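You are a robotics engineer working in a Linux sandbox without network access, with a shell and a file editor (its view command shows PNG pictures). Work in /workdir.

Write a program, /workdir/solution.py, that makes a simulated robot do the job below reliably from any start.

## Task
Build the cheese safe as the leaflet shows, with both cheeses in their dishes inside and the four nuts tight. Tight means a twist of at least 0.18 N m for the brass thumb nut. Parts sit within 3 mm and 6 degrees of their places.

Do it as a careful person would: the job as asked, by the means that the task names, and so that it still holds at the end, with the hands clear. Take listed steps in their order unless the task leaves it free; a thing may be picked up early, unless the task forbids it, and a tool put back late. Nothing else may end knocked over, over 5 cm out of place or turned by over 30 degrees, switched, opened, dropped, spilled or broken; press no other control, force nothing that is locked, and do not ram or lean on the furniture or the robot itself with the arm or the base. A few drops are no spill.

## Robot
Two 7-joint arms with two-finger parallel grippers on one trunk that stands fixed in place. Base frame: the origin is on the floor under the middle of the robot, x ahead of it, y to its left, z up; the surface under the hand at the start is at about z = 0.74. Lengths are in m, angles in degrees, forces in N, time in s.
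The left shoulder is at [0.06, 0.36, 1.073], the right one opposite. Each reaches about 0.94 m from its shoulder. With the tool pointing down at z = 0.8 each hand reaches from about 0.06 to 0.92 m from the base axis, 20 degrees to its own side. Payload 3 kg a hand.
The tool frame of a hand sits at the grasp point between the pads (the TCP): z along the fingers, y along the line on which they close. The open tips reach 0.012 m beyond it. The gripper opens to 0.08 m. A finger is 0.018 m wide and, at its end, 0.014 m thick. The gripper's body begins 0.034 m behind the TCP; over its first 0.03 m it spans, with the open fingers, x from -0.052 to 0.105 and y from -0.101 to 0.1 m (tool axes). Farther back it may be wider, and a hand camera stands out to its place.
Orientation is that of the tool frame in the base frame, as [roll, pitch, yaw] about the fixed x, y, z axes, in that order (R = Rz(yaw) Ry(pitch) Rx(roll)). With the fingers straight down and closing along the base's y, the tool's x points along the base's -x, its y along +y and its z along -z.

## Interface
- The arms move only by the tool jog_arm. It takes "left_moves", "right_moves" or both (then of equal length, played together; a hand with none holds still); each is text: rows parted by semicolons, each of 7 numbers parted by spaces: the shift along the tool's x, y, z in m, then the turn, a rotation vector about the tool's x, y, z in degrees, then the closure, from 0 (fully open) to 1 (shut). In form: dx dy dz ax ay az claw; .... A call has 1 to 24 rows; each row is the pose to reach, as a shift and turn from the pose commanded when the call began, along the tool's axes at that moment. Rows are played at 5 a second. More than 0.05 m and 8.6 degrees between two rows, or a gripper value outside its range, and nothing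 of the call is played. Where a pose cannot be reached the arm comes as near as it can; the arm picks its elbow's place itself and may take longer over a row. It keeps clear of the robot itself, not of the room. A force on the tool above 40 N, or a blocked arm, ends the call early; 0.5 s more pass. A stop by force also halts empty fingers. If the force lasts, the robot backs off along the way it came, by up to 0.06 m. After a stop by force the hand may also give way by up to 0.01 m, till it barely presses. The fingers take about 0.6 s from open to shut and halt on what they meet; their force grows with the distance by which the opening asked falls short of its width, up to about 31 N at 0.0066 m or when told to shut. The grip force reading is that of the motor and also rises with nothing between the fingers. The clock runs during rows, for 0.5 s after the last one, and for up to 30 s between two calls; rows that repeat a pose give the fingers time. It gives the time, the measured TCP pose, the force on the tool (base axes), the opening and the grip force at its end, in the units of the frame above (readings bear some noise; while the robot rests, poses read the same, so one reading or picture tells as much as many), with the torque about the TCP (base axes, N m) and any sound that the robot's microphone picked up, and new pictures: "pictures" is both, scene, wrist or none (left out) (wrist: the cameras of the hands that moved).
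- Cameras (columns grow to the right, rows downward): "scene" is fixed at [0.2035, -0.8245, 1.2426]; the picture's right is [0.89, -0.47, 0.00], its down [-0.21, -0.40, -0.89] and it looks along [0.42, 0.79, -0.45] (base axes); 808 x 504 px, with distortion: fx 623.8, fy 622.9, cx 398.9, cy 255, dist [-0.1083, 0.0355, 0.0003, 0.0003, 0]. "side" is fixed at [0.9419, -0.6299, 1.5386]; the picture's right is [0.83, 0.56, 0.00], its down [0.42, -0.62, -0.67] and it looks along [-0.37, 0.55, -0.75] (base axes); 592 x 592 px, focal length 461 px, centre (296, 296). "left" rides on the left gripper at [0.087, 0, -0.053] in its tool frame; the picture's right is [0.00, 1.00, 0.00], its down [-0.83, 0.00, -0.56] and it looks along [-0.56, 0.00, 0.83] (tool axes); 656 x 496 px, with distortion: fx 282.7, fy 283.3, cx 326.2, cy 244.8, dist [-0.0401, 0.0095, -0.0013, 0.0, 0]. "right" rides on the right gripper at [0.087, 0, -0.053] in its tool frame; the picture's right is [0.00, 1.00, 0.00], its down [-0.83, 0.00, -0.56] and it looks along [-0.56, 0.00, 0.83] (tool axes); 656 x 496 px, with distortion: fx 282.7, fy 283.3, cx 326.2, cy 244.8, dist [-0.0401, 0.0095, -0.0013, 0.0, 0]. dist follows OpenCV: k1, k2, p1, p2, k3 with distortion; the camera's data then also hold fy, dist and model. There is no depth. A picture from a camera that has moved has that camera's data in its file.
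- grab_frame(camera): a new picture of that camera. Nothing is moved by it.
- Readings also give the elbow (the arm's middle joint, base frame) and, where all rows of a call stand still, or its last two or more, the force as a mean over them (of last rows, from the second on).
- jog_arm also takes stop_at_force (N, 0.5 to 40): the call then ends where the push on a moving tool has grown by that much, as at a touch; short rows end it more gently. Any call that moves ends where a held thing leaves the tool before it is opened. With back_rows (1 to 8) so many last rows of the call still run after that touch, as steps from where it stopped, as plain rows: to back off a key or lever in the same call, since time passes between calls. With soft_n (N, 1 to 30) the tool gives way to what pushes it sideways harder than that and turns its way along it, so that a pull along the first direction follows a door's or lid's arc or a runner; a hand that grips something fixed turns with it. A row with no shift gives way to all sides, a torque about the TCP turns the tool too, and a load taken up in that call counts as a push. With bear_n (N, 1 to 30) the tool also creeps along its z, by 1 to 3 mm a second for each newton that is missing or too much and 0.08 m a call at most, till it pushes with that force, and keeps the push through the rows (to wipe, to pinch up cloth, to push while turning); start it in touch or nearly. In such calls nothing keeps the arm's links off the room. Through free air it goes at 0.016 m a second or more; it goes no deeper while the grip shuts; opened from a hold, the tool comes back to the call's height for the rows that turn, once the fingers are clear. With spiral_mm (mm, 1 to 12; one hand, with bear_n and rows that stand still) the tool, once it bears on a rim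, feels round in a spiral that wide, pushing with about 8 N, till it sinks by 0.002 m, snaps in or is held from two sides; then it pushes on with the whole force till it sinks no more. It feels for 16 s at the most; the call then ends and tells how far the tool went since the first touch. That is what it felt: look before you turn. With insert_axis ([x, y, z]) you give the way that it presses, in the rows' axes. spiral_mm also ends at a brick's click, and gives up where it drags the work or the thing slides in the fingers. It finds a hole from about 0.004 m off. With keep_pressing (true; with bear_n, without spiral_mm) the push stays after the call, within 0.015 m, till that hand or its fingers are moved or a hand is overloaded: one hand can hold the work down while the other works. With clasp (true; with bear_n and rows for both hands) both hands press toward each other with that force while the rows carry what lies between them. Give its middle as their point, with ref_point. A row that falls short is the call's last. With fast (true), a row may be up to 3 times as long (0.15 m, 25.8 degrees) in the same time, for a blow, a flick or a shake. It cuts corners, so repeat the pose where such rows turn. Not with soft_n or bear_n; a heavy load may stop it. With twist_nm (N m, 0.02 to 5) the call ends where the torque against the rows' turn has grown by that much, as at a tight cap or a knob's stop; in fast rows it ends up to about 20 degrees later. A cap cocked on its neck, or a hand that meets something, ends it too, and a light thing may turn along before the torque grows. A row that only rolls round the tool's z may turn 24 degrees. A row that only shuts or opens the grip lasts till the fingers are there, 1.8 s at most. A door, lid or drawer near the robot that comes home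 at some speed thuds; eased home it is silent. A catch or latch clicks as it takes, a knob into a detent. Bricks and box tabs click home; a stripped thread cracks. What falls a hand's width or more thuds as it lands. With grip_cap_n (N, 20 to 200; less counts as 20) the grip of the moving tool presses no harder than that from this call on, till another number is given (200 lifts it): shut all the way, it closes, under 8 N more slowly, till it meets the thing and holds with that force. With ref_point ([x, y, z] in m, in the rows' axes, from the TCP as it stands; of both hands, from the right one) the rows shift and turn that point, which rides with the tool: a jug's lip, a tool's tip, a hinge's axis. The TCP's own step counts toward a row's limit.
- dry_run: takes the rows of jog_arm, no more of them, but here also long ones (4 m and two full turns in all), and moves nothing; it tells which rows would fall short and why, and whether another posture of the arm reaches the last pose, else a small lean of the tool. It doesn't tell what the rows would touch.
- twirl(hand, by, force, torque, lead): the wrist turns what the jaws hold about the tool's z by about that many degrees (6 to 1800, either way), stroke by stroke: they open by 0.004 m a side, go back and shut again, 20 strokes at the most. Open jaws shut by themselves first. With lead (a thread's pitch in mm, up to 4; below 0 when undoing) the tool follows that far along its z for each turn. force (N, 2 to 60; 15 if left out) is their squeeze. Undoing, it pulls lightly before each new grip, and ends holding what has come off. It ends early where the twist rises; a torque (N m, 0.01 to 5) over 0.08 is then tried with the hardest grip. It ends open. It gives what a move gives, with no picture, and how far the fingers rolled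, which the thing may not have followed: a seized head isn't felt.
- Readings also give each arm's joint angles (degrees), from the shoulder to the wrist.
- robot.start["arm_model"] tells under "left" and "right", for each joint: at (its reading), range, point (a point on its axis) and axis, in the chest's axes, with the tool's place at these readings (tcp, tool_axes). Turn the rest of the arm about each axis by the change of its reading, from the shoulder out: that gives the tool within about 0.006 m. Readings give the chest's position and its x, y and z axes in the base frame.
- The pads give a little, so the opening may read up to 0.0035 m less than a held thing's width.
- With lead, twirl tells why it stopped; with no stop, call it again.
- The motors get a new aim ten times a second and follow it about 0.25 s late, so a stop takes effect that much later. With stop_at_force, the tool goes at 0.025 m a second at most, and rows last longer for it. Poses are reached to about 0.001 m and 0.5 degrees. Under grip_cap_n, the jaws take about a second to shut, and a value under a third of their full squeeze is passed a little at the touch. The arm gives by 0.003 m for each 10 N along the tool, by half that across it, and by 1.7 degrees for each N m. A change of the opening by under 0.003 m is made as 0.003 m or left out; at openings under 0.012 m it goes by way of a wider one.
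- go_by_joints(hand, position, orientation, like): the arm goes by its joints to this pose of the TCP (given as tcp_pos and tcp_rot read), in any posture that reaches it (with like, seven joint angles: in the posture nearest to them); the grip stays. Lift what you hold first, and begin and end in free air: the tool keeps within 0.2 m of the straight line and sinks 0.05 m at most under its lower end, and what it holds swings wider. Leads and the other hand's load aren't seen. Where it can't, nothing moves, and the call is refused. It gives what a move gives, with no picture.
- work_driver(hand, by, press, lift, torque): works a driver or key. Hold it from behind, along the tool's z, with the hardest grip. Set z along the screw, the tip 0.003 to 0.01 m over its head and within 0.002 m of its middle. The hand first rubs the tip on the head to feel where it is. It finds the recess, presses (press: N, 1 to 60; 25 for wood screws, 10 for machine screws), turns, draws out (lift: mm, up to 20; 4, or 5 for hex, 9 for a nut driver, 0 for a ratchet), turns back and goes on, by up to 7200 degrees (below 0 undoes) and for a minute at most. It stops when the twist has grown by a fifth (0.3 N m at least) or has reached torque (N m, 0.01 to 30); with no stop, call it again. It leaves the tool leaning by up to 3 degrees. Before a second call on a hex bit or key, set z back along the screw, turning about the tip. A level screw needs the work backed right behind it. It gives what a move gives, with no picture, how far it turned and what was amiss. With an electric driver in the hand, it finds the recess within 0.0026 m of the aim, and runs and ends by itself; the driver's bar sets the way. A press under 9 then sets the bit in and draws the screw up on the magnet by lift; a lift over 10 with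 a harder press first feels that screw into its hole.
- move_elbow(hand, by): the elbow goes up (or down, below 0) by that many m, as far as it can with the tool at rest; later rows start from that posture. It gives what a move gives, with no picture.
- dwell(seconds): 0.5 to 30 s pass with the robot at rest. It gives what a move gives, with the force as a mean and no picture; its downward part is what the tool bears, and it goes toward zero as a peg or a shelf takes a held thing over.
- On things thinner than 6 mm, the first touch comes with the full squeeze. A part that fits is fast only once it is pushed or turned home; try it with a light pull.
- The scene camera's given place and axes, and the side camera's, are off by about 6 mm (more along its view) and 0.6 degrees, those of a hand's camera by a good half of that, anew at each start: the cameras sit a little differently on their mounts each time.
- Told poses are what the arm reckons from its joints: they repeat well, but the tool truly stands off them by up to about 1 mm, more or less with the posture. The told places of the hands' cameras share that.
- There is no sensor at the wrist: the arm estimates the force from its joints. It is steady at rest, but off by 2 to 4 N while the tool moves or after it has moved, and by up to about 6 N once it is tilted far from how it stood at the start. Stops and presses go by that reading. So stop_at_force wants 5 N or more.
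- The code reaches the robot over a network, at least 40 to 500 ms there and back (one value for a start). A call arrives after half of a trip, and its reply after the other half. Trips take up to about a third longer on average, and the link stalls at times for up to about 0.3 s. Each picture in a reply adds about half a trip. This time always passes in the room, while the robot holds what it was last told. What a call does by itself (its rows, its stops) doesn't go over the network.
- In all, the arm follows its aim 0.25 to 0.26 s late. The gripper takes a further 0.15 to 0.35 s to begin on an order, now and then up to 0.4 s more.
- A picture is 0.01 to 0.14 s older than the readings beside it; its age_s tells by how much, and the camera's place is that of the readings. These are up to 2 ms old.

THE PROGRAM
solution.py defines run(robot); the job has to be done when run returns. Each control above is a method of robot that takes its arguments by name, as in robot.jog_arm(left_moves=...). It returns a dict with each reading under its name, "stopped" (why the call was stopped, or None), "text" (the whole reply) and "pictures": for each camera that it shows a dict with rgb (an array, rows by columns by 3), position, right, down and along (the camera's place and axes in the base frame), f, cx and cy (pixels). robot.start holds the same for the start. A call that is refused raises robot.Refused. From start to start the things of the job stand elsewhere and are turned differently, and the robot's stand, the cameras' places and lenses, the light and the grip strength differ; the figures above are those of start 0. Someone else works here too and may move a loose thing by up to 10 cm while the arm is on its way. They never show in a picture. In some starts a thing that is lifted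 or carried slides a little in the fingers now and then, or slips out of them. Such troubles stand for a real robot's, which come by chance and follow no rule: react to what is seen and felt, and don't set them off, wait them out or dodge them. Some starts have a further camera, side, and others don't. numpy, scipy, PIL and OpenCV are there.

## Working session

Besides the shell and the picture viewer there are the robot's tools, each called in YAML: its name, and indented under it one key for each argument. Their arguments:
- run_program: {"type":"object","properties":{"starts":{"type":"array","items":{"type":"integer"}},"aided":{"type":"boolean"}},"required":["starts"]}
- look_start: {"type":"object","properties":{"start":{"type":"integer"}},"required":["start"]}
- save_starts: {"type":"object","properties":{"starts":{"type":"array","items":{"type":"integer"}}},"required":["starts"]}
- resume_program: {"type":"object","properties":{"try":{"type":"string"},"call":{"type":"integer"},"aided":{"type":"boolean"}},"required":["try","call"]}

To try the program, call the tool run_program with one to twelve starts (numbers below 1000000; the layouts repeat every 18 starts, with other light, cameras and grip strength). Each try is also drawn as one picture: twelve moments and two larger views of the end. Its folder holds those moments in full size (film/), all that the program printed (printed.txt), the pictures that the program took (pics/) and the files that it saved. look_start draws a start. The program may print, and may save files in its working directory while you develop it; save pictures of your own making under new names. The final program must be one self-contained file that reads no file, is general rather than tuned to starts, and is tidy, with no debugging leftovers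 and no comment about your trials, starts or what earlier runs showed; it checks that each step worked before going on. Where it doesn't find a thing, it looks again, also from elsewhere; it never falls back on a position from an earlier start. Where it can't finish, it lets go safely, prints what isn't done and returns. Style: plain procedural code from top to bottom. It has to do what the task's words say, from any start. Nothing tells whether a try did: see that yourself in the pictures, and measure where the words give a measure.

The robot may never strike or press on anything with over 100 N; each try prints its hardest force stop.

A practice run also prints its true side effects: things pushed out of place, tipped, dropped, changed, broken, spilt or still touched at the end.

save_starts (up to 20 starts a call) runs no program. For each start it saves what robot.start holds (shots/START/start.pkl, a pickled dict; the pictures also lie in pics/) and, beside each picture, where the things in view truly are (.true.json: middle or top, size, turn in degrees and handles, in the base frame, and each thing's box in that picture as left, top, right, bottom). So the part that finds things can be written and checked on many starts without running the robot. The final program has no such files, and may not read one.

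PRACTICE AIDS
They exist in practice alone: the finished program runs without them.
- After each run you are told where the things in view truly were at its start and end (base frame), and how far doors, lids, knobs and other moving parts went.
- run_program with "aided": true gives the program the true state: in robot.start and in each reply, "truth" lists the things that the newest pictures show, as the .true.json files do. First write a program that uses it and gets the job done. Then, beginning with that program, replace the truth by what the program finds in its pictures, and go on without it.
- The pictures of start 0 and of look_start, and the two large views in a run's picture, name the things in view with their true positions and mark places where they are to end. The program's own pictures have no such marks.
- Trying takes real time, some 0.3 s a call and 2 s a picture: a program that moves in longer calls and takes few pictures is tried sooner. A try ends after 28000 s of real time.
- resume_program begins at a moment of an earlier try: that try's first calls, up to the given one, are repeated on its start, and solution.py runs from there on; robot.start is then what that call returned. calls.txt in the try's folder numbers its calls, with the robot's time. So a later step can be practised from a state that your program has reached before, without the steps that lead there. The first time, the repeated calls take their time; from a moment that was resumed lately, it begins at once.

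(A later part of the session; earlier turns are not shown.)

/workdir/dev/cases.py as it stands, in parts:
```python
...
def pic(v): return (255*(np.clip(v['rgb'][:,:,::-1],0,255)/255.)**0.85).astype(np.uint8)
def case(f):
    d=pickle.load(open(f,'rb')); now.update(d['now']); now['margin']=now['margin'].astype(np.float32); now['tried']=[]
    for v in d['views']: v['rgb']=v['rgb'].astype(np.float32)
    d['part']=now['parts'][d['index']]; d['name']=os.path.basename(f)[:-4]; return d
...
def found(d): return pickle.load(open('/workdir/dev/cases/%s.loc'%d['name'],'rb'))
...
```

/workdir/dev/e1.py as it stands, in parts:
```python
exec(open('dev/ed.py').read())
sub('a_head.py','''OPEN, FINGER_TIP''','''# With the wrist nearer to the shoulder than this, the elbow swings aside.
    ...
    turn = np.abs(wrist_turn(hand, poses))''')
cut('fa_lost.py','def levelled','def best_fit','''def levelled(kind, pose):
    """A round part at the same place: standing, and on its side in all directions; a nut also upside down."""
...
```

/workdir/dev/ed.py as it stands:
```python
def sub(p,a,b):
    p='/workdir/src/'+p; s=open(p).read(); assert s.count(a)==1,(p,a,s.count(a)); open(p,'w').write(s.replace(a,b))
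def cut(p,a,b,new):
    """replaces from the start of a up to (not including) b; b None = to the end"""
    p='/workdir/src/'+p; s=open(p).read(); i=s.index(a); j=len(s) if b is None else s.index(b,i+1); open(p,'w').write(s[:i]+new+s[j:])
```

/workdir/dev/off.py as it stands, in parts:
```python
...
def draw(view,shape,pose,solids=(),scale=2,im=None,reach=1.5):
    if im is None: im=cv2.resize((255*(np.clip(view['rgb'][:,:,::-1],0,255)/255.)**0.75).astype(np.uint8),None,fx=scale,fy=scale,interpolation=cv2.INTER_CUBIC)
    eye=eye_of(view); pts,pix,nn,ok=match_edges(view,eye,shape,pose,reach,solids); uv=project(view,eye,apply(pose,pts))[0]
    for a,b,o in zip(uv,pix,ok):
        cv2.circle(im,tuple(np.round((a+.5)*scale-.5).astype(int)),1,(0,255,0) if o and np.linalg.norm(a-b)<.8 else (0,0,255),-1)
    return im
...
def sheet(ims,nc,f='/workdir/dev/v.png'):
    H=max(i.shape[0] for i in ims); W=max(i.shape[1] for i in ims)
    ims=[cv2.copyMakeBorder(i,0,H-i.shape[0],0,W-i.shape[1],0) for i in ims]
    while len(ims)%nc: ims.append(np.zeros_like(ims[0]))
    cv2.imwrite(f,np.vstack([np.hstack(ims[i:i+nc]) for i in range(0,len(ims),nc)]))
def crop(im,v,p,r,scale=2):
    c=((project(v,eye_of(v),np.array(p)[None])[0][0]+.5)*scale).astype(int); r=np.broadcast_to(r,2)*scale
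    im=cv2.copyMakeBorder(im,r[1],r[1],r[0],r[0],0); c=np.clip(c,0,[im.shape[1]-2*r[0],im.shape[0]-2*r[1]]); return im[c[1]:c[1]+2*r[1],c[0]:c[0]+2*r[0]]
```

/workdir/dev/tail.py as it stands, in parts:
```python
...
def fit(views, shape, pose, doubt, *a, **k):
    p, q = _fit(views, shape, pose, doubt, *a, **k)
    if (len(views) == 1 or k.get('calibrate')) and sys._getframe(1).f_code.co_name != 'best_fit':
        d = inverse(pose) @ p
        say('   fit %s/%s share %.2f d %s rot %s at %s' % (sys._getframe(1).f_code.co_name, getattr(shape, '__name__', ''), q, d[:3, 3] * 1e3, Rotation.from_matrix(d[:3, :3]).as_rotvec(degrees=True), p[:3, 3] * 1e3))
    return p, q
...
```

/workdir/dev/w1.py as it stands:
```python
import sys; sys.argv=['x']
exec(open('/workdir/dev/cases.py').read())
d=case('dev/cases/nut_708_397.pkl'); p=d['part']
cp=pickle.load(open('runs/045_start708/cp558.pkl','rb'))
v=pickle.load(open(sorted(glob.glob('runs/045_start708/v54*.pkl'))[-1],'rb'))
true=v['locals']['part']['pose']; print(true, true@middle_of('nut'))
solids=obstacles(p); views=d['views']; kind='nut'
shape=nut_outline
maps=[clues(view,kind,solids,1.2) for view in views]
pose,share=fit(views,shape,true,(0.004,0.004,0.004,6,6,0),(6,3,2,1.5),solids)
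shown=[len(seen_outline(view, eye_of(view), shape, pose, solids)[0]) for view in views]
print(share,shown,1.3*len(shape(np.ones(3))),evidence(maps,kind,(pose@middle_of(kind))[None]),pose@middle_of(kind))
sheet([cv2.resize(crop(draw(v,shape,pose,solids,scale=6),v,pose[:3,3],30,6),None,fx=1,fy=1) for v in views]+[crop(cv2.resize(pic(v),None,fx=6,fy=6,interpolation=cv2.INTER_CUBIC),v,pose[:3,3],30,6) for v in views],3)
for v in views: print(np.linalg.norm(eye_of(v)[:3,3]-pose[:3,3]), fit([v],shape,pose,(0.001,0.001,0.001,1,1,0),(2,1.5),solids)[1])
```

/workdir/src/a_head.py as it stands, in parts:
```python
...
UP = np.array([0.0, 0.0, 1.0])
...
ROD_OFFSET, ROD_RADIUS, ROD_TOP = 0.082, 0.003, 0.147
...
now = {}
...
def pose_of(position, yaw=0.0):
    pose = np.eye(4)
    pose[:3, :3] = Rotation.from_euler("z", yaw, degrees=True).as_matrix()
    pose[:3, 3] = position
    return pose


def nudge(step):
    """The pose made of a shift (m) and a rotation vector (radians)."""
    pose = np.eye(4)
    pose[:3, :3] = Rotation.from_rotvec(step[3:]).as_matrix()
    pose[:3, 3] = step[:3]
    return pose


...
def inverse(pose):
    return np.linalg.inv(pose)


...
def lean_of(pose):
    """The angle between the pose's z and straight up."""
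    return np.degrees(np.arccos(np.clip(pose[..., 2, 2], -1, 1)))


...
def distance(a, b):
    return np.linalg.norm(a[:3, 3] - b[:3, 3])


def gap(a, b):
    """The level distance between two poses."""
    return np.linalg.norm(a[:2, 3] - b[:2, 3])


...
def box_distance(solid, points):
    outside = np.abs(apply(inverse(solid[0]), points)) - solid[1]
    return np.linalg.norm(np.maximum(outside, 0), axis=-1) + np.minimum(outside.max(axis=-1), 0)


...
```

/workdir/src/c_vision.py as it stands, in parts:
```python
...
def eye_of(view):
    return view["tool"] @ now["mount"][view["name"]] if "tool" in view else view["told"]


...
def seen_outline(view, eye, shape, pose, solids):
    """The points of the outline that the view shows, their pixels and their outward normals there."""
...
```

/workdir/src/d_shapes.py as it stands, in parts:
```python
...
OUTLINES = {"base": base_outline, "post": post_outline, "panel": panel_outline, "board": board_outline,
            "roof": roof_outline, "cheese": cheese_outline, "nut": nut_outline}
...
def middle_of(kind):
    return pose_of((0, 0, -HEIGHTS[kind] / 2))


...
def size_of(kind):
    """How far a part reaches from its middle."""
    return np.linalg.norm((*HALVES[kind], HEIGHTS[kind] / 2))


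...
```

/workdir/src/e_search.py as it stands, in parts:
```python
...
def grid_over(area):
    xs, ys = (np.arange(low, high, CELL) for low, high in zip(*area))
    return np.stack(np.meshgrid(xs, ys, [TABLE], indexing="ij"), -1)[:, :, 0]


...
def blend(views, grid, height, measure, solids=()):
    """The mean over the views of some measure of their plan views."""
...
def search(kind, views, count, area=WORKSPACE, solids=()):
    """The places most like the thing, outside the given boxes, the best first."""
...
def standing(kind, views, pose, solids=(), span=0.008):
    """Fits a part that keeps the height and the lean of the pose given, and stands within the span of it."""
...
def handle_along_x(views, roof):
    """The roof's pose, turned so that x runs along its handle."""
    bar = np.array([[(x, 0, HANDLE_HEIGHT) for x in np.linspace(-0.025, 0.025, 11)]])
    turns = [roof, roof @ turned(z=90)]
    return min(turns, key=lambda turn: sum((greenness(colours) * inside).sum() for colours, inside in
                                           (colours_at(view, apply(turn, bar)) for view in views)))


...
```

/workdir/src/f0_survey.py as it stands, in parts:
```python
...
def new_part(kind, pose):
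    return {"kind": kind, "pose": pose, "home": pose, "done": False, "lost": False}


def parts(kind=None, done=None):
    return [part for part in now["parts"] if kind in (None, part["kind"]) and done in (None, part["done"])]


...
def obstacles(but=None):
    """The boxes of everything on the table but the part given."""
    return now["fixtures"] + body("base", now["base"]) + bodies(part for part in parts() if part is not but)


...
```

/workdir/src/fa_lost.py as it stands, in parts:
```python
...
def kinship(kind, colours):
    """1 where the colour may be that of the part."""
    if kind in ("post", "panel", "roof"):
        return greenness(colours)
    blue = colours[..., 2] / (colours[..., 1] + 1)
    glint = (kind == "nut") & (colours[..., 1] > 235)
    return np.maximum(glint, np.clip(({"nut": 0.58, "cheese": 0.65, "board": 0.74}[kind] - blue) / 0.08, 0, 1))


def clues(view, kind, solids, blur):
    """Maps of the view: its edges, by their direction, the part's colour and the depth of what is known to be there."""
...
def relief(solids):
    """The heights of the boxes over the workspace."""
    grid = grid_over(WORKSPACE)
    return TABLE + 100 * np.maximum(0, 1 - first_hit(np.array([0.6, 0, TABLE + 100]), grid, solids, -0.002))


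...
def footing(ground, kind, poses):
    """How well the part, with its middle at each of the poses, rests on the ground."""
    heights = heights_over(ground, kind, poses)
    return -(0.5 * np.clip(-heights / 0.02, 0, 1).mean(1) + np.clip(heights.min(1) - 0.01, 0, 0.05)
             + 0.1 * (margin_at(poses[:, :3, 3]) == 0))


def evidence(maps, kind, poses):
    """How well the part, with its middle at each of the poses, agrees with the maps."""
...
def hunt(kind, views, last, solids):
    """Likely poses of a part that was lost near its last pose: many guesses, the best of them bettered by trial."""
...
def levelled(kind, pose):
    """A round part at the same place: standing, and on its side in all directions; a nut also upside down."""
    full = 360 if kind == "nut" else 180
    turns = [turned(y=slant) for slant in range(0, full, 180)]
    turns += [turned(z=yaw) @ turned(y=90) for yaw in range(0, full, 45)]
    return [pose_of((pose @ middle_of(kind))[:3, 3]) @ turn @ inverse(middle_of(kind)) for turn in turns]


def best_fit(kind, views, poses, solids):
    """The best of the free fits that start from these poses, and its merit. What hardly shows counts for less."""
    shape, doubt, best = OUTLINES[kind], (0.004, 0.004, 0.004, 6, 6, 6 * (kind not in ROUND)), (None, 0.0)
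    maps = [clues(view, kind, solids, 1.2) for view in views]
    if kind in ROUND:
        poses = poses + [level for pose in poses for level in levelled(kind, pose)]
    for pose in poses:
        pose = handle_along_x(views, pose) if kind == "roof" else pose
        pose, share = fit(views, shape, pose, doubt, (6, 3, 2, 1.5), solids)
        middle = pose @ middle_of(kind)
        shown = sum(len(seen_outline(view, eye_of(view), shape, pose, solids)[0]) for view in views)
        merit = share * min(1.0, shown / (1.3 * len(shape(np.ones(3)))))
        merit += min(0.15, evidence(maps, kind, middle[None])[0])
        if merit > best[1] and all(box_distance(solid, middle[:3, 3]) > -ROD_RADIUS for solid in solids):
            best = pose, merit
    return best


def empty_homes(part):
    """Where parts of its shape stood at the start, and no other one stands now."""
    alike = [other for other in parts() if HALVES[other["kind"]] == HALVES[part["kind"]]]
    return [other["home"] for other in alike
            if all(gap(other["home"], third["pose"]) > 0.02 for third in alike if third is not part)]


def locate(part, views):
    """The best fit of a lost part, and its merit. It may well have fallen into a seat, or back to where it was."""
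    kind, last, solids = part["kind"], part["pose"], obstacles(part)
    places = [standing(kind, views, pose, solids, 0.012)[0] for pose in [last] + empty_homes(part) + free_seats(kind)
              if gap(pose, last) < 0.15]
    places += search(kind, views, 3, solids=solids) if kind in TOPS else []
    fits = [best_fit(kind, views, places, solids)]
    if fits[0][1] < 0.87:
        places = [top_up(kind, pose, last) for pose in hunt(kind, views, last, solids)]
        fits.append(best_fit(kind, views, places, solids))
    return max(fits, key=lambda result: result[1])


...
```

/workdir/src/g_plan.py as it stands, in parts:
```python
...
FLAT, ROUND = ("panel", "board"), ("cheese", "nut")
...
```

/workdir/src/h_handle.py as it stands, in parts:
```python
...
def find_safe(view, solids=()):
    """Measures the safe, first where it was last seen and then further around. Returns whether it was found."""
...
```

```bash
cd /workdir && export OMP_NUM_THREADS=1 && cat >> dev/w1.py <<'EOF'
last=p['pose']; M=middle_of(kind)
def show(tag,q): print(tag,np.round((q@M)[:3,3]*1e3,1),'axis',np.round(q[:3,2],2))
show('last',last); st=standing(kind,views,last,solids,0.012); show('standing %.2f'%st[1],st[0])
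for q in [st[0]]+levelled(kind,st[0]):
    r,s=fit(views,shape,q,(0.004,0.004,0.004,6,6,0),(6,3,2,1.5),solids); show('  %.2f'%s,r)
for q in search(kind,views,3,solids=solids): show('search',q)
t=time.time()
for q in hunt(kind,views,last,solids): show('hunt %.3f'%evidence(maps,kind,(q@M)[None])[0],q)
print(time.time()-t)
EOF
python3 dev/w1.py | tail -32
```

```text
 [-0.0002 -0.9998 -0.0176 -0.1304]
 [-1.      0.      0.0074  0.7533]
 [ 0.      0.      0.      1.    ]]
0.3463918991751709 0.675
0.34563358005754324 0.7049180327868853
0.3482527990521332 0.7647058823529411
last [ 579.9 -129.8  754.5] axis [-0.95  0.   -0.31]
standing 0.51 [ 584.5 -130.4  754.5] axis [-0.95  0.   -0.31]
  0.62 [ 584.4 -130.4  753.4] axis [-0.97 -0.05 -0.22]
  0.36 [ 585.5 -128.9  758.4] axis [ 0.05 -0.04  1.  ]
  0.42 [ 583.3 -130.   754.5] axis [ 0.04 -0.02 -1.  ]
  0.45 [ 582.8 -129.7  750.1] axis [ 0.99  0.07 -0.09]
  0.40 [ 585.9 -131.2  758.1] axis [ 0.66  0.75 -0.01]
  0.39 [ 584.  -129.3  754.4] axis [-0.    1.    0.02]
  0.38 [ 582.8 -132.4  752.9] axis [-0.73  0.68  0.04]
  0.63 [ 583.9 -130.4  754.1] axis [-0.99 -0.02 -0.15]
  0.44 [ 582.2 -128.   752.9] axis [-0.74 -0.67 -0.02]
  0.46 [ 585.2 -131.6  749.2] axis [ 0.06 -1.   -0.  ]
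  0.47 [ 585.2 -130.   761.1] axis [ 0.8  -0.6  -0.02]
hunt 0.074 [ 754.8 -567.4  765.1] axis [ 0.47 -0.88 -0.03]
hunt 0.069 [ 761.5 -580.1  757.3] axis [-0.49  0.87 -0.07]
hunt 0.069 [ 764.3 -586.4  753.6] axis [ 0.47 -0.88  0.02]
hunt 0.071 [ 742.7 -543.5  779. ] axis [ 0.18 -0.42 -0.89]
hunt 0.051 [ 747.  -550.7  762.3] axis [-0.94  0.07  0.34]
hunt 0.044 [ 762.5 -582.1  754.8] axis [-0.63 -0.75 -0.2 ]
hunt 0.071 [747.6  32.8 755.8] axis [ 0.74  0.31 -0.59]
hunt 0.033 [336.1 126.4 763.1] axis [-0.84  0.02  0.54]
hunt 0.031 [328.7 140.2 752.8] axis [-0.85 -0.05  0.53]
hunt 0.029 [334.5 139.6 759.6] axis [ 0.79 -0.04 -0.61]
hunt 0.027 [330.7 139.7 754.1] axis [ 0.8   0.01 -0.6 ]
hunt 0.075 [591.1  17.3 885.4] axis [0.06 0.11 0.99]
24.527853965759277
```

```bash
cd /workdir && export OMP_NUM_THREADS=1 && sed -i '/^for q in search/,$d' dev/w1.py && cat >> dev/w1.py <<'EOF'
D=(0.004,0.004,0.004,6,6,0)
q=levelled(kind,st[0])[6]
for i in range(4):
    q,s=fit(views,shape,q,D,(6,3,2,1.5),solids); show('again %.2f'%s,q)
q=levelled(kind,st[0])[6]
for i in range(4):
    q,s=fit(views,shape,q,D,(3,2,1.5),solids); show('again short %.2f'%s,q)
dice=np.random.default_rng(0)
for rep in range(3):
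  q,s=fit(views,shape,levelled(kind,st[0])[6],D,(6,3,2,1.5),solids); t=time.time()
  for i in range(12):
    r,u=fit(views,shape,q@M@nudge(dice.normal(size=6)*0.0015*np.r_[1,1,1,[1.5/size_of(kind)]*3])@inverse(M),D,(3,2,1.5),solids)
    if u>s: q,s=r,u; show('   jitter %d %.2f'%(i,s),q)
  print(time.time()-t)
EOF
python3 dev/w1.py | tail -24
```

```text
  0.38 [ 582.8 -132.4  752.9] axis [-0.73  0.68  0.04]
  0.63 [ 583.9 -130.4  754.1] axis [-0.99 -0.02 -0.15]
  0.44 [ 582.2 -128.   752.9] axis [-0.74 -0.67 -0.02]
  0.46 [ 585.2 -131.6  749.2] axis [ 0.06 -1.   -0.  ]
  0.47 [ 585.2 -130.   761.1] axis [ 0.8  -0.6  -0.02]
again 0.63 [ 583.9 -130.4  754.1] axis [-0.99 -0.02 -0.15]
again 0.63 [ 584.2 -130.4  753.9] axis [-0.98 -0.05 -0.2 ]
again 0.62 [ 584.3 -130.4  753.6] axis [-0.98 -0.05 -0.21]
again 0.63 [ 584.3 -130.4  753.5] axis [-0.98 -0.06 -0.21]
again short 0.63 [ 583.6 -130.5  753.9] axis [-0.99 -0.03 -0.1 ]
again short 0.66 [ 582.8 -130.5  753.3] axis [-1.   -0.03 -0.05]
again short 0.72 [ 582.4 -130.5  753.4] axis [-1.   -0.03  0.  ]
again short 0.73 [ 582.3 -130.5  753.5] axis [-1.   -0.02  0.01]
   jitter 0 0.73 [ 582.2 -130.4  753.1] axis [-1.   -0.01  0.01]
   jitter 1 0.73 [ 582.1 -130.5  753.2] axis [-1.   -0.03  0.03]
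   jitter 8 0.73 [ 582.1 -130.5  753.1] axis [-1.   -0.04  0.01]
   jitter 10 0.75 [ 582.1 -130.5  753.2] axis [-1.   -0.03  0.02]
0.492919921875
   jitter 0 0.71 [ 582.4 -130.5  753.2] axis [-1.   -0.05 -0.01]
   jitter 1 0.73 [ 582.2 -130.5  753.2] axis [-1.   -0.04  0.02]
   jitter 3 0.75 [ 582.2 -130.5  753.2] axis [-1.   -0.04  0.01]
0.6354808807373047
   jitter 1 0.64 [ 584.2 -130.4  754. ] axis [-0.98 -0.07 -0.2 ]
0.48206472396850586
```

```bash
cd /workdir && export OMP_NUM_THREADS=1 && cat > /tmp/e.py <<'EOF'
exec(open('dev/ed.py').read())
cut('fa_lost.py','def best_fit(','def empty_homes(','''def jolted(kind, pose, dice):
    """The pose, shifted and turned a little by chance."""
    step = dice.normal(size=6) * 0.0015 * np.repeat([1, 1.5 / size_of(kind)], 3)
    return pose @ middle_of(kind) @ nudge(step) @ inverse(middle_of(kind))


def best_fit(part, views, poses):
    """The best of the free fits that start from these poses, and its merit. What hardly shows counts for less."""
    kind, solids, dice = part["kind"], obstacles(part), np.random.default_rng(0)
    shape, doubt = OUTLINES[kind], (0.004, 0.004, 0.004, 6, 6, 6 * (kind not in ROUND))
    maps = [clues(view, kind, solids, 1.2) for view in views]
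    taken = [other["pose"] @ middle_of(other["kind"]) for other in parts() if other is not part]

    def better(best, guess, reaches):
        pose, share = fit(views, shape, guess, doubt, reaches, solids)
        middle = pose @ middle_of(kind)
        shown = sum(len(seen_outline(view, eye_of(view), shape, pose, solids)[0]) for view in views)
        merit = share * min(1.0, shown / (1.3 * len(shape(np.ones(3)))))
        merit += min(0.15, evidence(maps, kind, middle[None])[0])
        free = (all(box_distance(solid, middle[:3, 3]) > -ROD_RADIUS for solid in solids)
                and all(distance(middle, other) > 0.014 for other in taken))
        return (pose, merit) if free and merit > best[1] else best

    best = part["pose"], 0.0
    for pose in poses + [level for pose in poses if kind in ROUND for level in levelled(kind, pose)]:
        best = better(best, handle_along_x(views, pose) if kind == "roof" else pose, (6, 3, 2, 1.5))
    for _ in range(24):
        best = better(best, jolted(kind, best[0], dice), (3, 2, 1.5))
    return best


''')
sub('fa_lost.py','fits = [best_fit(kind, views, places, solids)]','fits = [best_fit(part, views, places)]')
sub('fa_lost.py','fits.append(best_fit(kind, views, places, solids))','fits.append(best_fit(part, views, places))')
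EOF
python3 /tmp/e.py; cat dev/ed.py; grep -n "best_fit" dev/tail.py; sed -n 70,125p src/fa_lost.py | head -5; cat dev/cmp.py; head -5 dev/loc_a.txt; ls dev/oldloc | wc -l
```

```text
def sub(p,a,b):
    p='/workdir/src/'+p; s=open(p).read(); assert s.count(a)==1,(p,a,s.count(a)); open(p,'w').write(s.replace(a,b))
def cut(p,a,b,new):
    """replaces from the start of a up to (not including) b; b None = to the end"""
    p='/workdir/src/'+p; s=open(p).read(); i=s.index(a); j=len(s) if b is None else s.index(b,i+1); open(p,'w').write(s[:i]+new+s[j:])
47:    if (len(views) == 1 or k.get('calibrate')) and sys._getframe(1).f_code.co_name != 'best_fit':
70:watch('best_fit', None, lambda r, *a: say('  best_fit %.2f' % r[1]))
        cosine, sine, colour, depth = sample(view, pixels).transpose(2, 0, 1)
        shown = inside & (places[..., 2] < depth)
        total += 0.15 * ((colour - 1) * shown)[:, len(rim):].mean(1)
        places, cosine, sine, shown = (values[:, :len(rim)] for values in (places, cosine, sine, shown))
        along, one, other = (rim[:, at:at + 3] @ turn for at in (3, 6, 9))
exec(open('/workdir/dev/off.py').read())
import os
for l in sum([open(f).read().strip().split('\n') for f in sys.argv[1:]],[]):
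    n=l.split()[0]; k=n.split('_')[0]; o='dev/oldloc/%s.loc'%n
    if not os.path.exists(o): print('NEW',l); continue
    a,b=pickle.load(open(o,'rb')),pickle.load(open('dev/cases/%s.loc'%n,'rb'))
    if (a is None)!=(b is None) or a is not None and (distance(a@middle_of(k),b@middle_of(k))>.003 or abs(lean_of(a)-lean_of(b))>15): print('CHANGED',l,'was',a is not None and (lean_of(a).round(),(a@middle_of(k))[:3,3]),b is not None and (b@middle_of(k))[:3,3])
board_115_167 21s [0.25 1.02] lean 89 z 1
board_199_164 21s [0.2  0.99] lean 91 z 31
board_200_267 1s [0.87] lean 0 z 59
board_203_218 2s [1.02] lean 0 z 75
board_206_170 21s [0.27 1.  ] lean 0 z 46
110
```

```bash
cd /workdir && export OMP_NUM_THREADS=1 && sed -i "s/f_code.co_name != 'best_fit'/f_code.co_name != 'better'/" dev/tail.py && cat > dev/w2.py <<'EOF'
import sys; A=sys.argv[1:]; sys.argv=['x']
exec(open('/workdir/dev/cases.py').read())
_bf=best_fit
def best_fit(*a):
    r=_bf(*a); LOG.append(r[1]); return r
files=sorted(glob.glob('dev/cases/%s*.pkl'%A[0]))[int(A[1])::int(A[2])]
for n,f in enumerate(files):
    d=case(f); p=d['part']; k=p['kind']; LOG=[]; t=time.time()
    if gap(p['pose'],now['base'])<0.15: find_safe(d['views'][-1])
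    q,m=locate(p,d['views']); old=found(d) if os.path.exists(f[:-4]+'.loc') else 0
    mid=lambda q:(q@middle_of(k))
    ch='new' if old is 0 else 'was None' if old is None else 'same' if distance(mid(q),mid(old))<.003 and abs(lean_of(q)-lean_of(old))<15 else 'CHANGED from %s lean %.0f'%(np.round(mid(old)[:3,3]*1e3),lean_of(old))
    s='%s %.0fs %s %s lean %.0f %s'%(d['name'],time.time()-t,np.round(LOG,2),np.round(mid(q)[:3,3]*1e3),lean_of(q),ch)
    if n%int(A[3])==0 and m>0.68:
        now['parts'].append(new_part(k,q)); LOG=[]; r,m=locate(p,d['views']); s+=' | phantom %s %s d %.0f'%(np.round(LOG,2),np.round(mid(r)[:3,3]*1e3),1e3*distance(mid(r),mid(q)))
    print(s,flush=True)
EOF
(timeout 560 python3 dev/w2.py nut 0 2 4 > dev/l1.txt 2>&1 &) ; timeout 560 python3 dev/w2.py nut 1 2 4 > dev/l2.txt 2>&1; cat dev/l1.txt dev/l2.txt | sort | cut -c1-170
```

```text
  ch='new' if old is 0 else 'was None' if old is None else 'same' if distance(mid(q),mid(old))<.003 and abs(lean_of(q)-lean_of(old))<15 else 'CHANGED from %s lean %.0f'%(
  ch='new' if old is 0 else 'was None' if old is None else 'same' if distance(mid(q),mid(old))<.003 and abs(lean_of(q)-lean_of(old))<15 else 'CHANGED from %s lean %.0f'%(
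/workdir/dev/w2.py:12: SyntaxWarning: "is" with 'int' literal. Did you mean "=="?
/workdir/dev/w2.py:12: SyntaxWarning: "is" with 'int' literal. Did you mean "=="?
nut_115_048 43s [0.22 0.98] [607.  36. 770.] lean 5 same | phantom [0.22 0.79] [ 411. -254.  756.] d 350
nut_115_201 7s [1.] [568. -35. 747.] lean 4 same | phantom [0. 1.] [607.  37. 769.] d 85
nut_199_043 44s [0.53 0.75] [744. 358. 777.] lean 27 CHANGED from [ 393. -198.  758.] lean 3
nut_199_199 38s [0.84 0.66] [ 388. -207.  747.] lean 3 same
nut_200_042 42s [0.   0.99] [619.   2. 771.] lean 178 same
nut_200_299 7s [1.04] [ 731. -157.  748.] lean 5 same
nut_203_043 13s [0.98] [515.  43. 748.] lean 178 same
nut_203_255 8s [1.04] [ 733. -114.  748.] lean 4 same
nut_206_043 8s [0.96] [ 264. -170.  747.] lean 1 same | phantom [0.   0.73] [ 647. -686.  762.] d 643
nut_209_047 8s [0.99] [ 417. -179.  747.] lean 0 same | phantom [0.07 0.75] [759.   5. 779.] d 389
nut_209_239 8s [0.98] [ 418. -179.  748.] lean 4 same
nut_210_049 8s [0.88] [ 453. -184.  747.] lean 1 same
nut_210_204 8s [1.03] [ 453. -185.  746.] lean 1 same
nut_213_041 47s [0.86 0.86] [ 617. -505.  748.] lean 2 same
nut_213_203 8s [1.03] [ 555. -110.  886.] lean 1 same
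nut_214_044 8s [0.91] [ 704. -183.  748.] lean 178 same
nut_214_259 43s [0.48 0.98] [ 479. -165.  776.] lean 2 same | phantom [0.48 0.81] [ 705. -183.  747.] d 229
nut_215_047 7s [0.96] [ 587. -163.  887.] lean 16 same | phantom [0.   0.65] [804.  40. 756.] d 325
nut_401_306 7s [0.99] [542. 330. 747.] lean 2 same
nut_404_569 46s [0.   1.06] [418.  18. 906.] lean 0 same
nut_502_332 39s [0.4  0.81] [ 640. -488.  751.] lean 91 same
nut_502_396 38s [0.  0.5] [530.  -3. 888.] lean 93 was None
nut_502_420 36s [0.   0.55] [531.  -3. 886.] lean 4 was None
nut_504_279 7s [0.97] [ 404. -208.  748.] lean 177 same
nut_504_313 41s [0.84 0.67] [ 540. -236.  753.] lean 90 CHANGED from [ 736. -425.  752.] lean 4 | phantom [0.   0.68] [756. 175. 788.] d 466
nut_504_336 6s [1.01] [ 542. -287.  749.] lean 1 same | phantom [0.   0.63] [746. 251. 784.] d 577
nut_505_066 7s [1.] [ 320. -229.  748.] lean 179 same
nut_505_103 6s [1.01] [ 440. -390.  746.] lean 178 same
nut_505_126 40s [0.73 0.74] [ 388. -390.  752.] lean 91 same
nut_505_155 40s [0.75 0.55] [ 660. -389.  751.] lean 90 same
nut_505_178 6s [1.06] [ 604. -390.  746.] lean 4 same
nut_510_329 6s [1.05] [ 621. -280.  748.] lean 2 same
nut_510_405 41s [0.   0.98] [525. 104. 906.] lean 0 same | phantom [0.   0.83] [685. 439. 787.] d 390
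```

```bash
cd /workdir && export OMP_NUM_THREADS=1 && grep -h -E "nut_(199_043|199_199|502_396|502_420|504_313|505_1|213_041|502_332)" dev/loc_*.txt; cat > dev/w3.py <<'EOF'
import sys; A=sys.argv[1:]; sys.argv=['x']
exec(open('/workdir/dev/cases.py').read())
d=case('dev/cases/%s.pkl'%A[0]); p=d['part']; k=p['kind']; q=found(d)
print('last',p['pose'][:3,3]); 
for o in parts(): 
    if o is not p and q is not None and gap(o['pose'],q)<0.15: print(o['kind'],o['pose'][:3,3])
if q is not None:
    r,m=best_fit(p,d['views'],[q]); print(m,(r@middle_of(k))[:3,3])
else: q=p['pose']
sheet([pic(v) for v in d['views']]+[crop(draw(v,OUTLINES[k],q,obstacles(p),scale=4),v,q[:3,3],(82,62),4) for v in d['views']],3)
EOF
python3 dev/w3.py nut_199_043
```

```text
nut_199_043 33s [0.46 0.67] lean 3 z 18
nut_199_199 30s [0.83 0.47] lean 2 z 7
nut_504_313 31s [0.82 0.86] lean 4 z 12
last [ 0.6211 -0.0338  0.9388]
panel [ 0.5158 -0.2072  0.845 ]
board [ 0.468  -0.2032  0.845 ]
nut [ 0.3871 -0.206   0.756 ]
0.6354071923941452 [ 0.3914 -0.2001  0.7602]
```

View /workdir/dev/v.png

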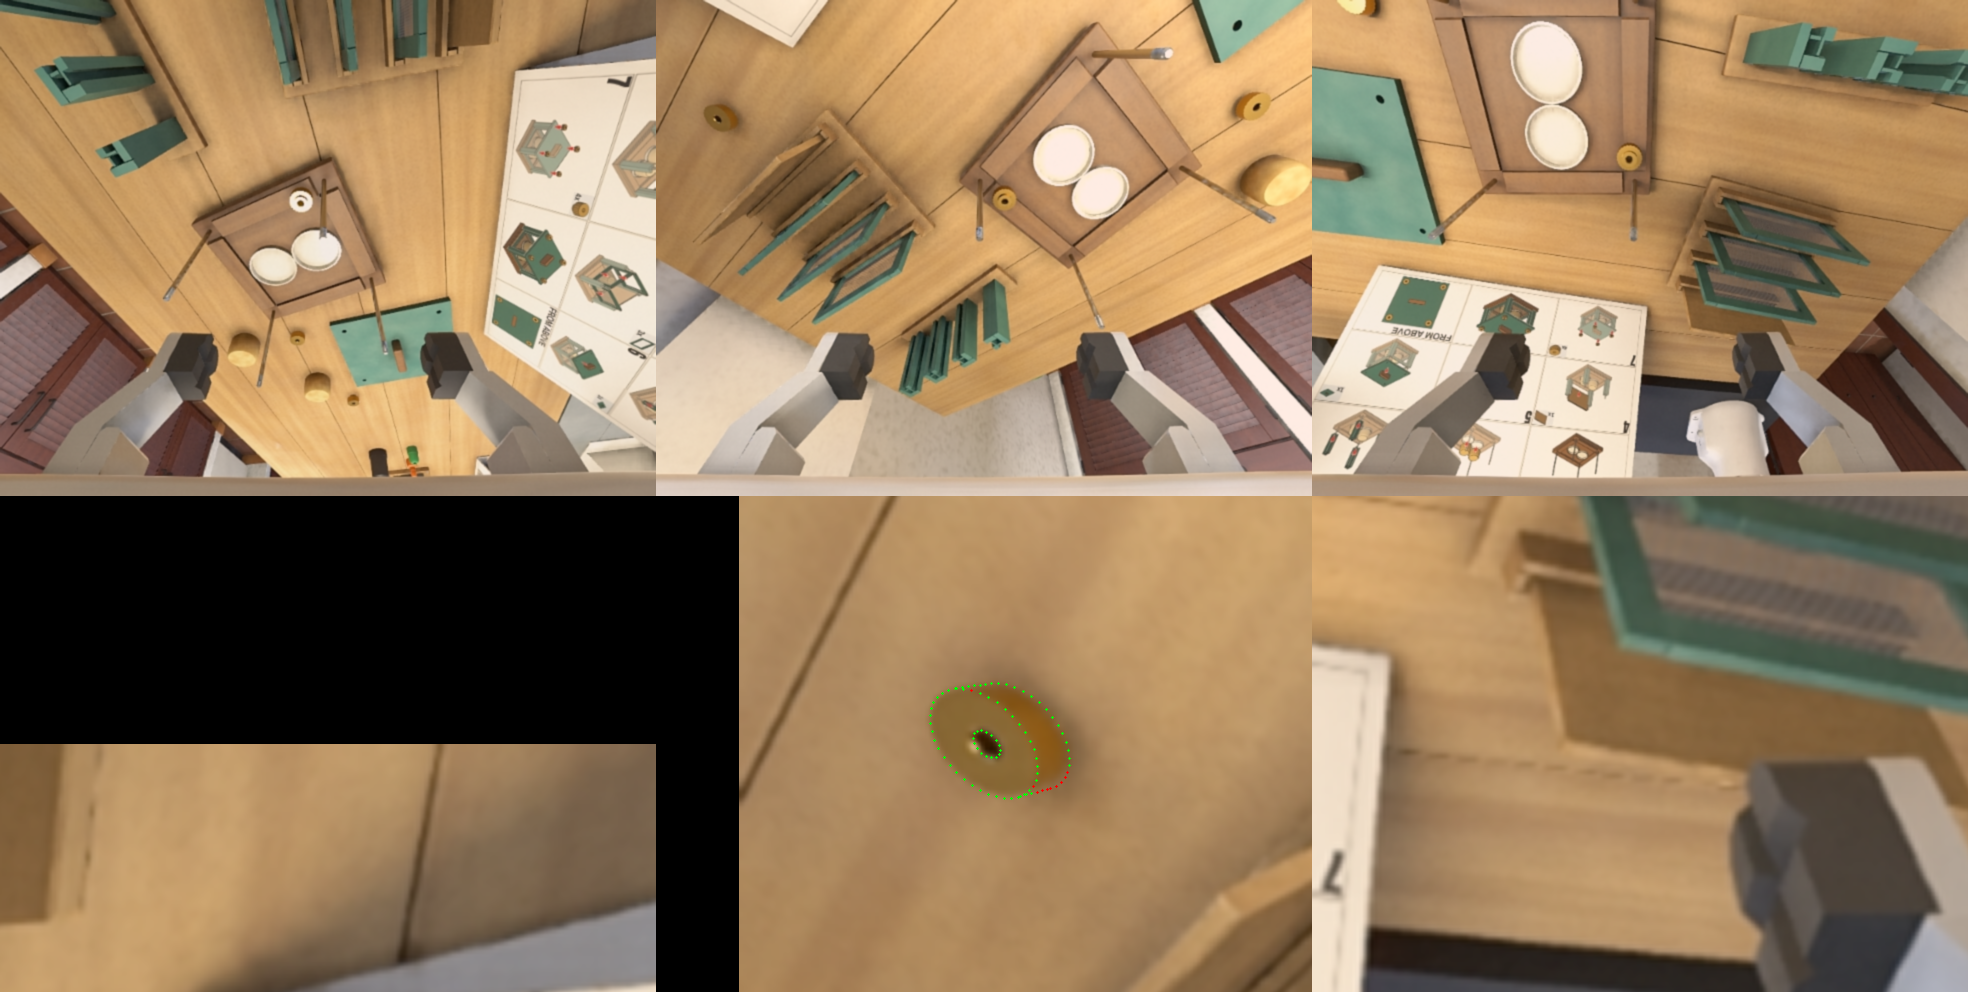

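```bash
cd /workdir && export OMP_NUM_THREADS=1 && cat > dev/w4.py <<'EOF'
import sys; A=sys.argv[1:]; sys.argv=['x']
exec(open('/workdir/dev/cases.py').read())
d=case('dev/cases/nut_199_043.pkl'); p=d['part']; k=kind='nut'; views=d['views']; solids=obstacles(p); M=middle_of(k)
find_safe(views[-1]); print(now['base'][:3,3])
grid=grid_over(((0.4,-0.2),(0.8,0.2))); sc=blend(views,grid,0.022+0.013,nut_likeness); i=np.unravel_index(np.argmax(sc),sc.shape); print(sc.max(),grid[i])
q,m=best_fit(p,views,[pose_of(grid[i]+0.038*UP)]); print(m,q@M)
ground=relief(solids)
for blur in (4,2.2,1.2):
    maps=[clues(v,k,solids,blur) for v in views]
    print(blur,[evidence([m],k,(q@M)[None]) for m in maps],footing(ground,k,(q@M)[None]))
for r in hunt(k,views,p['pose'],solids): print(np.round((r@M)[:3,3]*1e3),evidence(maps,k,(r@M)[None]),footing(ground,k,(r@M)[None]))
sheet([crop(cv2.resize((255*kinship(k,v['rgb'])).astype(np.uint8)[...,None].repeat(3,2),None,fx=2,fy=2),v,q[:3,3],120,2) for v in views],3)
EOF
python3 dev/w4.py
```

```text
[0.6884 0.0614 0.7396]
0.97926736 [ 0.652 -0.022  0.74 ]
0.7670826431639659 [[-0.9967  0.0798  0.013   0.6514]
 [ 0.0795  0.9966 -0.0195 -0.0222]
 [-0.0146 -0.0184 -0.9997  0.775 ]
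 [ 0.      0.      0.      1.    ]]
4 [array([-0.1764]), array([0.0764]), array([0.0999])] [-0.]
2.2 [array([-0.1816]), array([0.0714]), array([0.1003])] [-0.]
1.2 [array([-0.192]), array([0.0334]), array([0.0766])] [-0.]
[ 394. -195.  764.] [0.0958] [-0.]
[ 471. -149.  790.] [0.0592] [-0.]
[ 396. -192.  768.] [0.0478] [-0.]
[745. 357. 774.] [0.0479] [-0.001]
[818. 201. 782.] [0.0454] [-0.]
[ 470. -164.  789.] [0.0373] [-0.]
[ 473. -142.  786.] [0.0352] [-0.]
[ 466. -212.  788.] [0.0342] [-0.]
[ 465. -220.  780.] [0.0351] [-0.0014]
[ 468. -189.  785.] [0.027] [-0.]
[740. 343. 775.] [0.0361] [-0.0117]
[ 469. -186.  786.] [0.0237] [-0.]
```

View /workdir/dev/v.png

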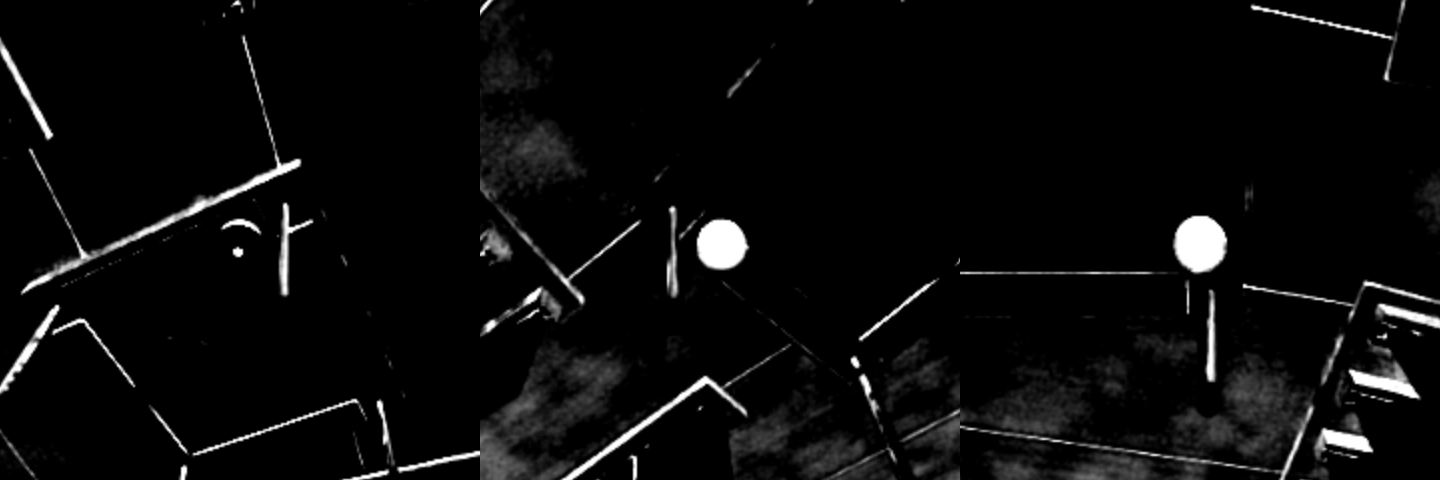

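```bash
cd /workdir && export OMP_NUM_THREADS=1 && cat > /tmp/e.py <<'EOF'
exec(open('dev/ed.py').read())
sub('fa_lost.py','(colours[..., 1] > 235)','(colours[..., 1] > 0.92 * colours[..., 1].max())')
EOF
python3 /tmp/e.py; echo "v=views[0]; px=project(v,eye_of(v),q[None,:3,3])[0][0].astype(int); print(v['rgb'][px[1],px[0]-10:px[0]+10:2], v['rgb'].max((0,1)))" >> dev/w4.py; python3 dev/w4.py > /tmp/o1.txt & python3 dev/w3.py nut_502_396; cp dev/v.png dev/v2.png; wait; cat /tmp/o1.txt
```

```text
last [ 0.8048 -0.0472  0.756 ]
[0.6884 0.0614 0.7396]
0.97926736 [ 0.652 -0.022  0.74 ]
0.9912279463733937 [[-0.9916 -0.1292  0.0069  0.6514]
 [-0.1291  0.9915  0.0163 -0.0221]
 [-0.0089  0.0153 -0.9998  0.7749]
 [ 0.      0.      0.      1.    ]]
4 [array([0.0327]), array([0.0744]), array([0.1009])] [-0.]
2.2 [array([0.0477]), array([0.072]), array([0.0998])] [-0.]
1.2 [array([0.0267]), array([0.039]), array([0.076])] [-0.]
[651. -22. 775.] [0.1564] [-0.]
[ 394. -196.  763.] [0.1003] [-0.]
[ 395. -194.  765.] [0.0999] [-0.]
[ 472. -148.  789.] [0.0625] [-0.]
[ 473. -147.  793.] [0.0552] [-0.0014]
[743. 356. 776.] [0.052] [-0.]
[822. 205. 778.] [0.0354] [-0.0016]
[743. 356. 769.] [0.0359] [-0.0032]
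[ 466. -219.  787.] [0.0322] [-0.]
[ 469. -174.  785.] [0.0302] [-0.]
[ 464. -237.  789.] [0.0299] [-0.]
[ 207. -106.  765.] [0.0299] [-0.0014]
[[243.875  225.375  202.    ]
 [244.75   230.375  206.75  ]
 [216.5    196.     161.125 ]
 [188.75   170.375  141.375 ]
 [210.875  190.875  174.125 ]
 [211.125  189.25   170.75  ]
 [156.75   134.625  111.3125]
 [154.     133.625  115.5625]
 [235.375  219.5    206.375 ]
 [245.875  231.125  216.25  ]] [249.375 232.625 223.125]
```

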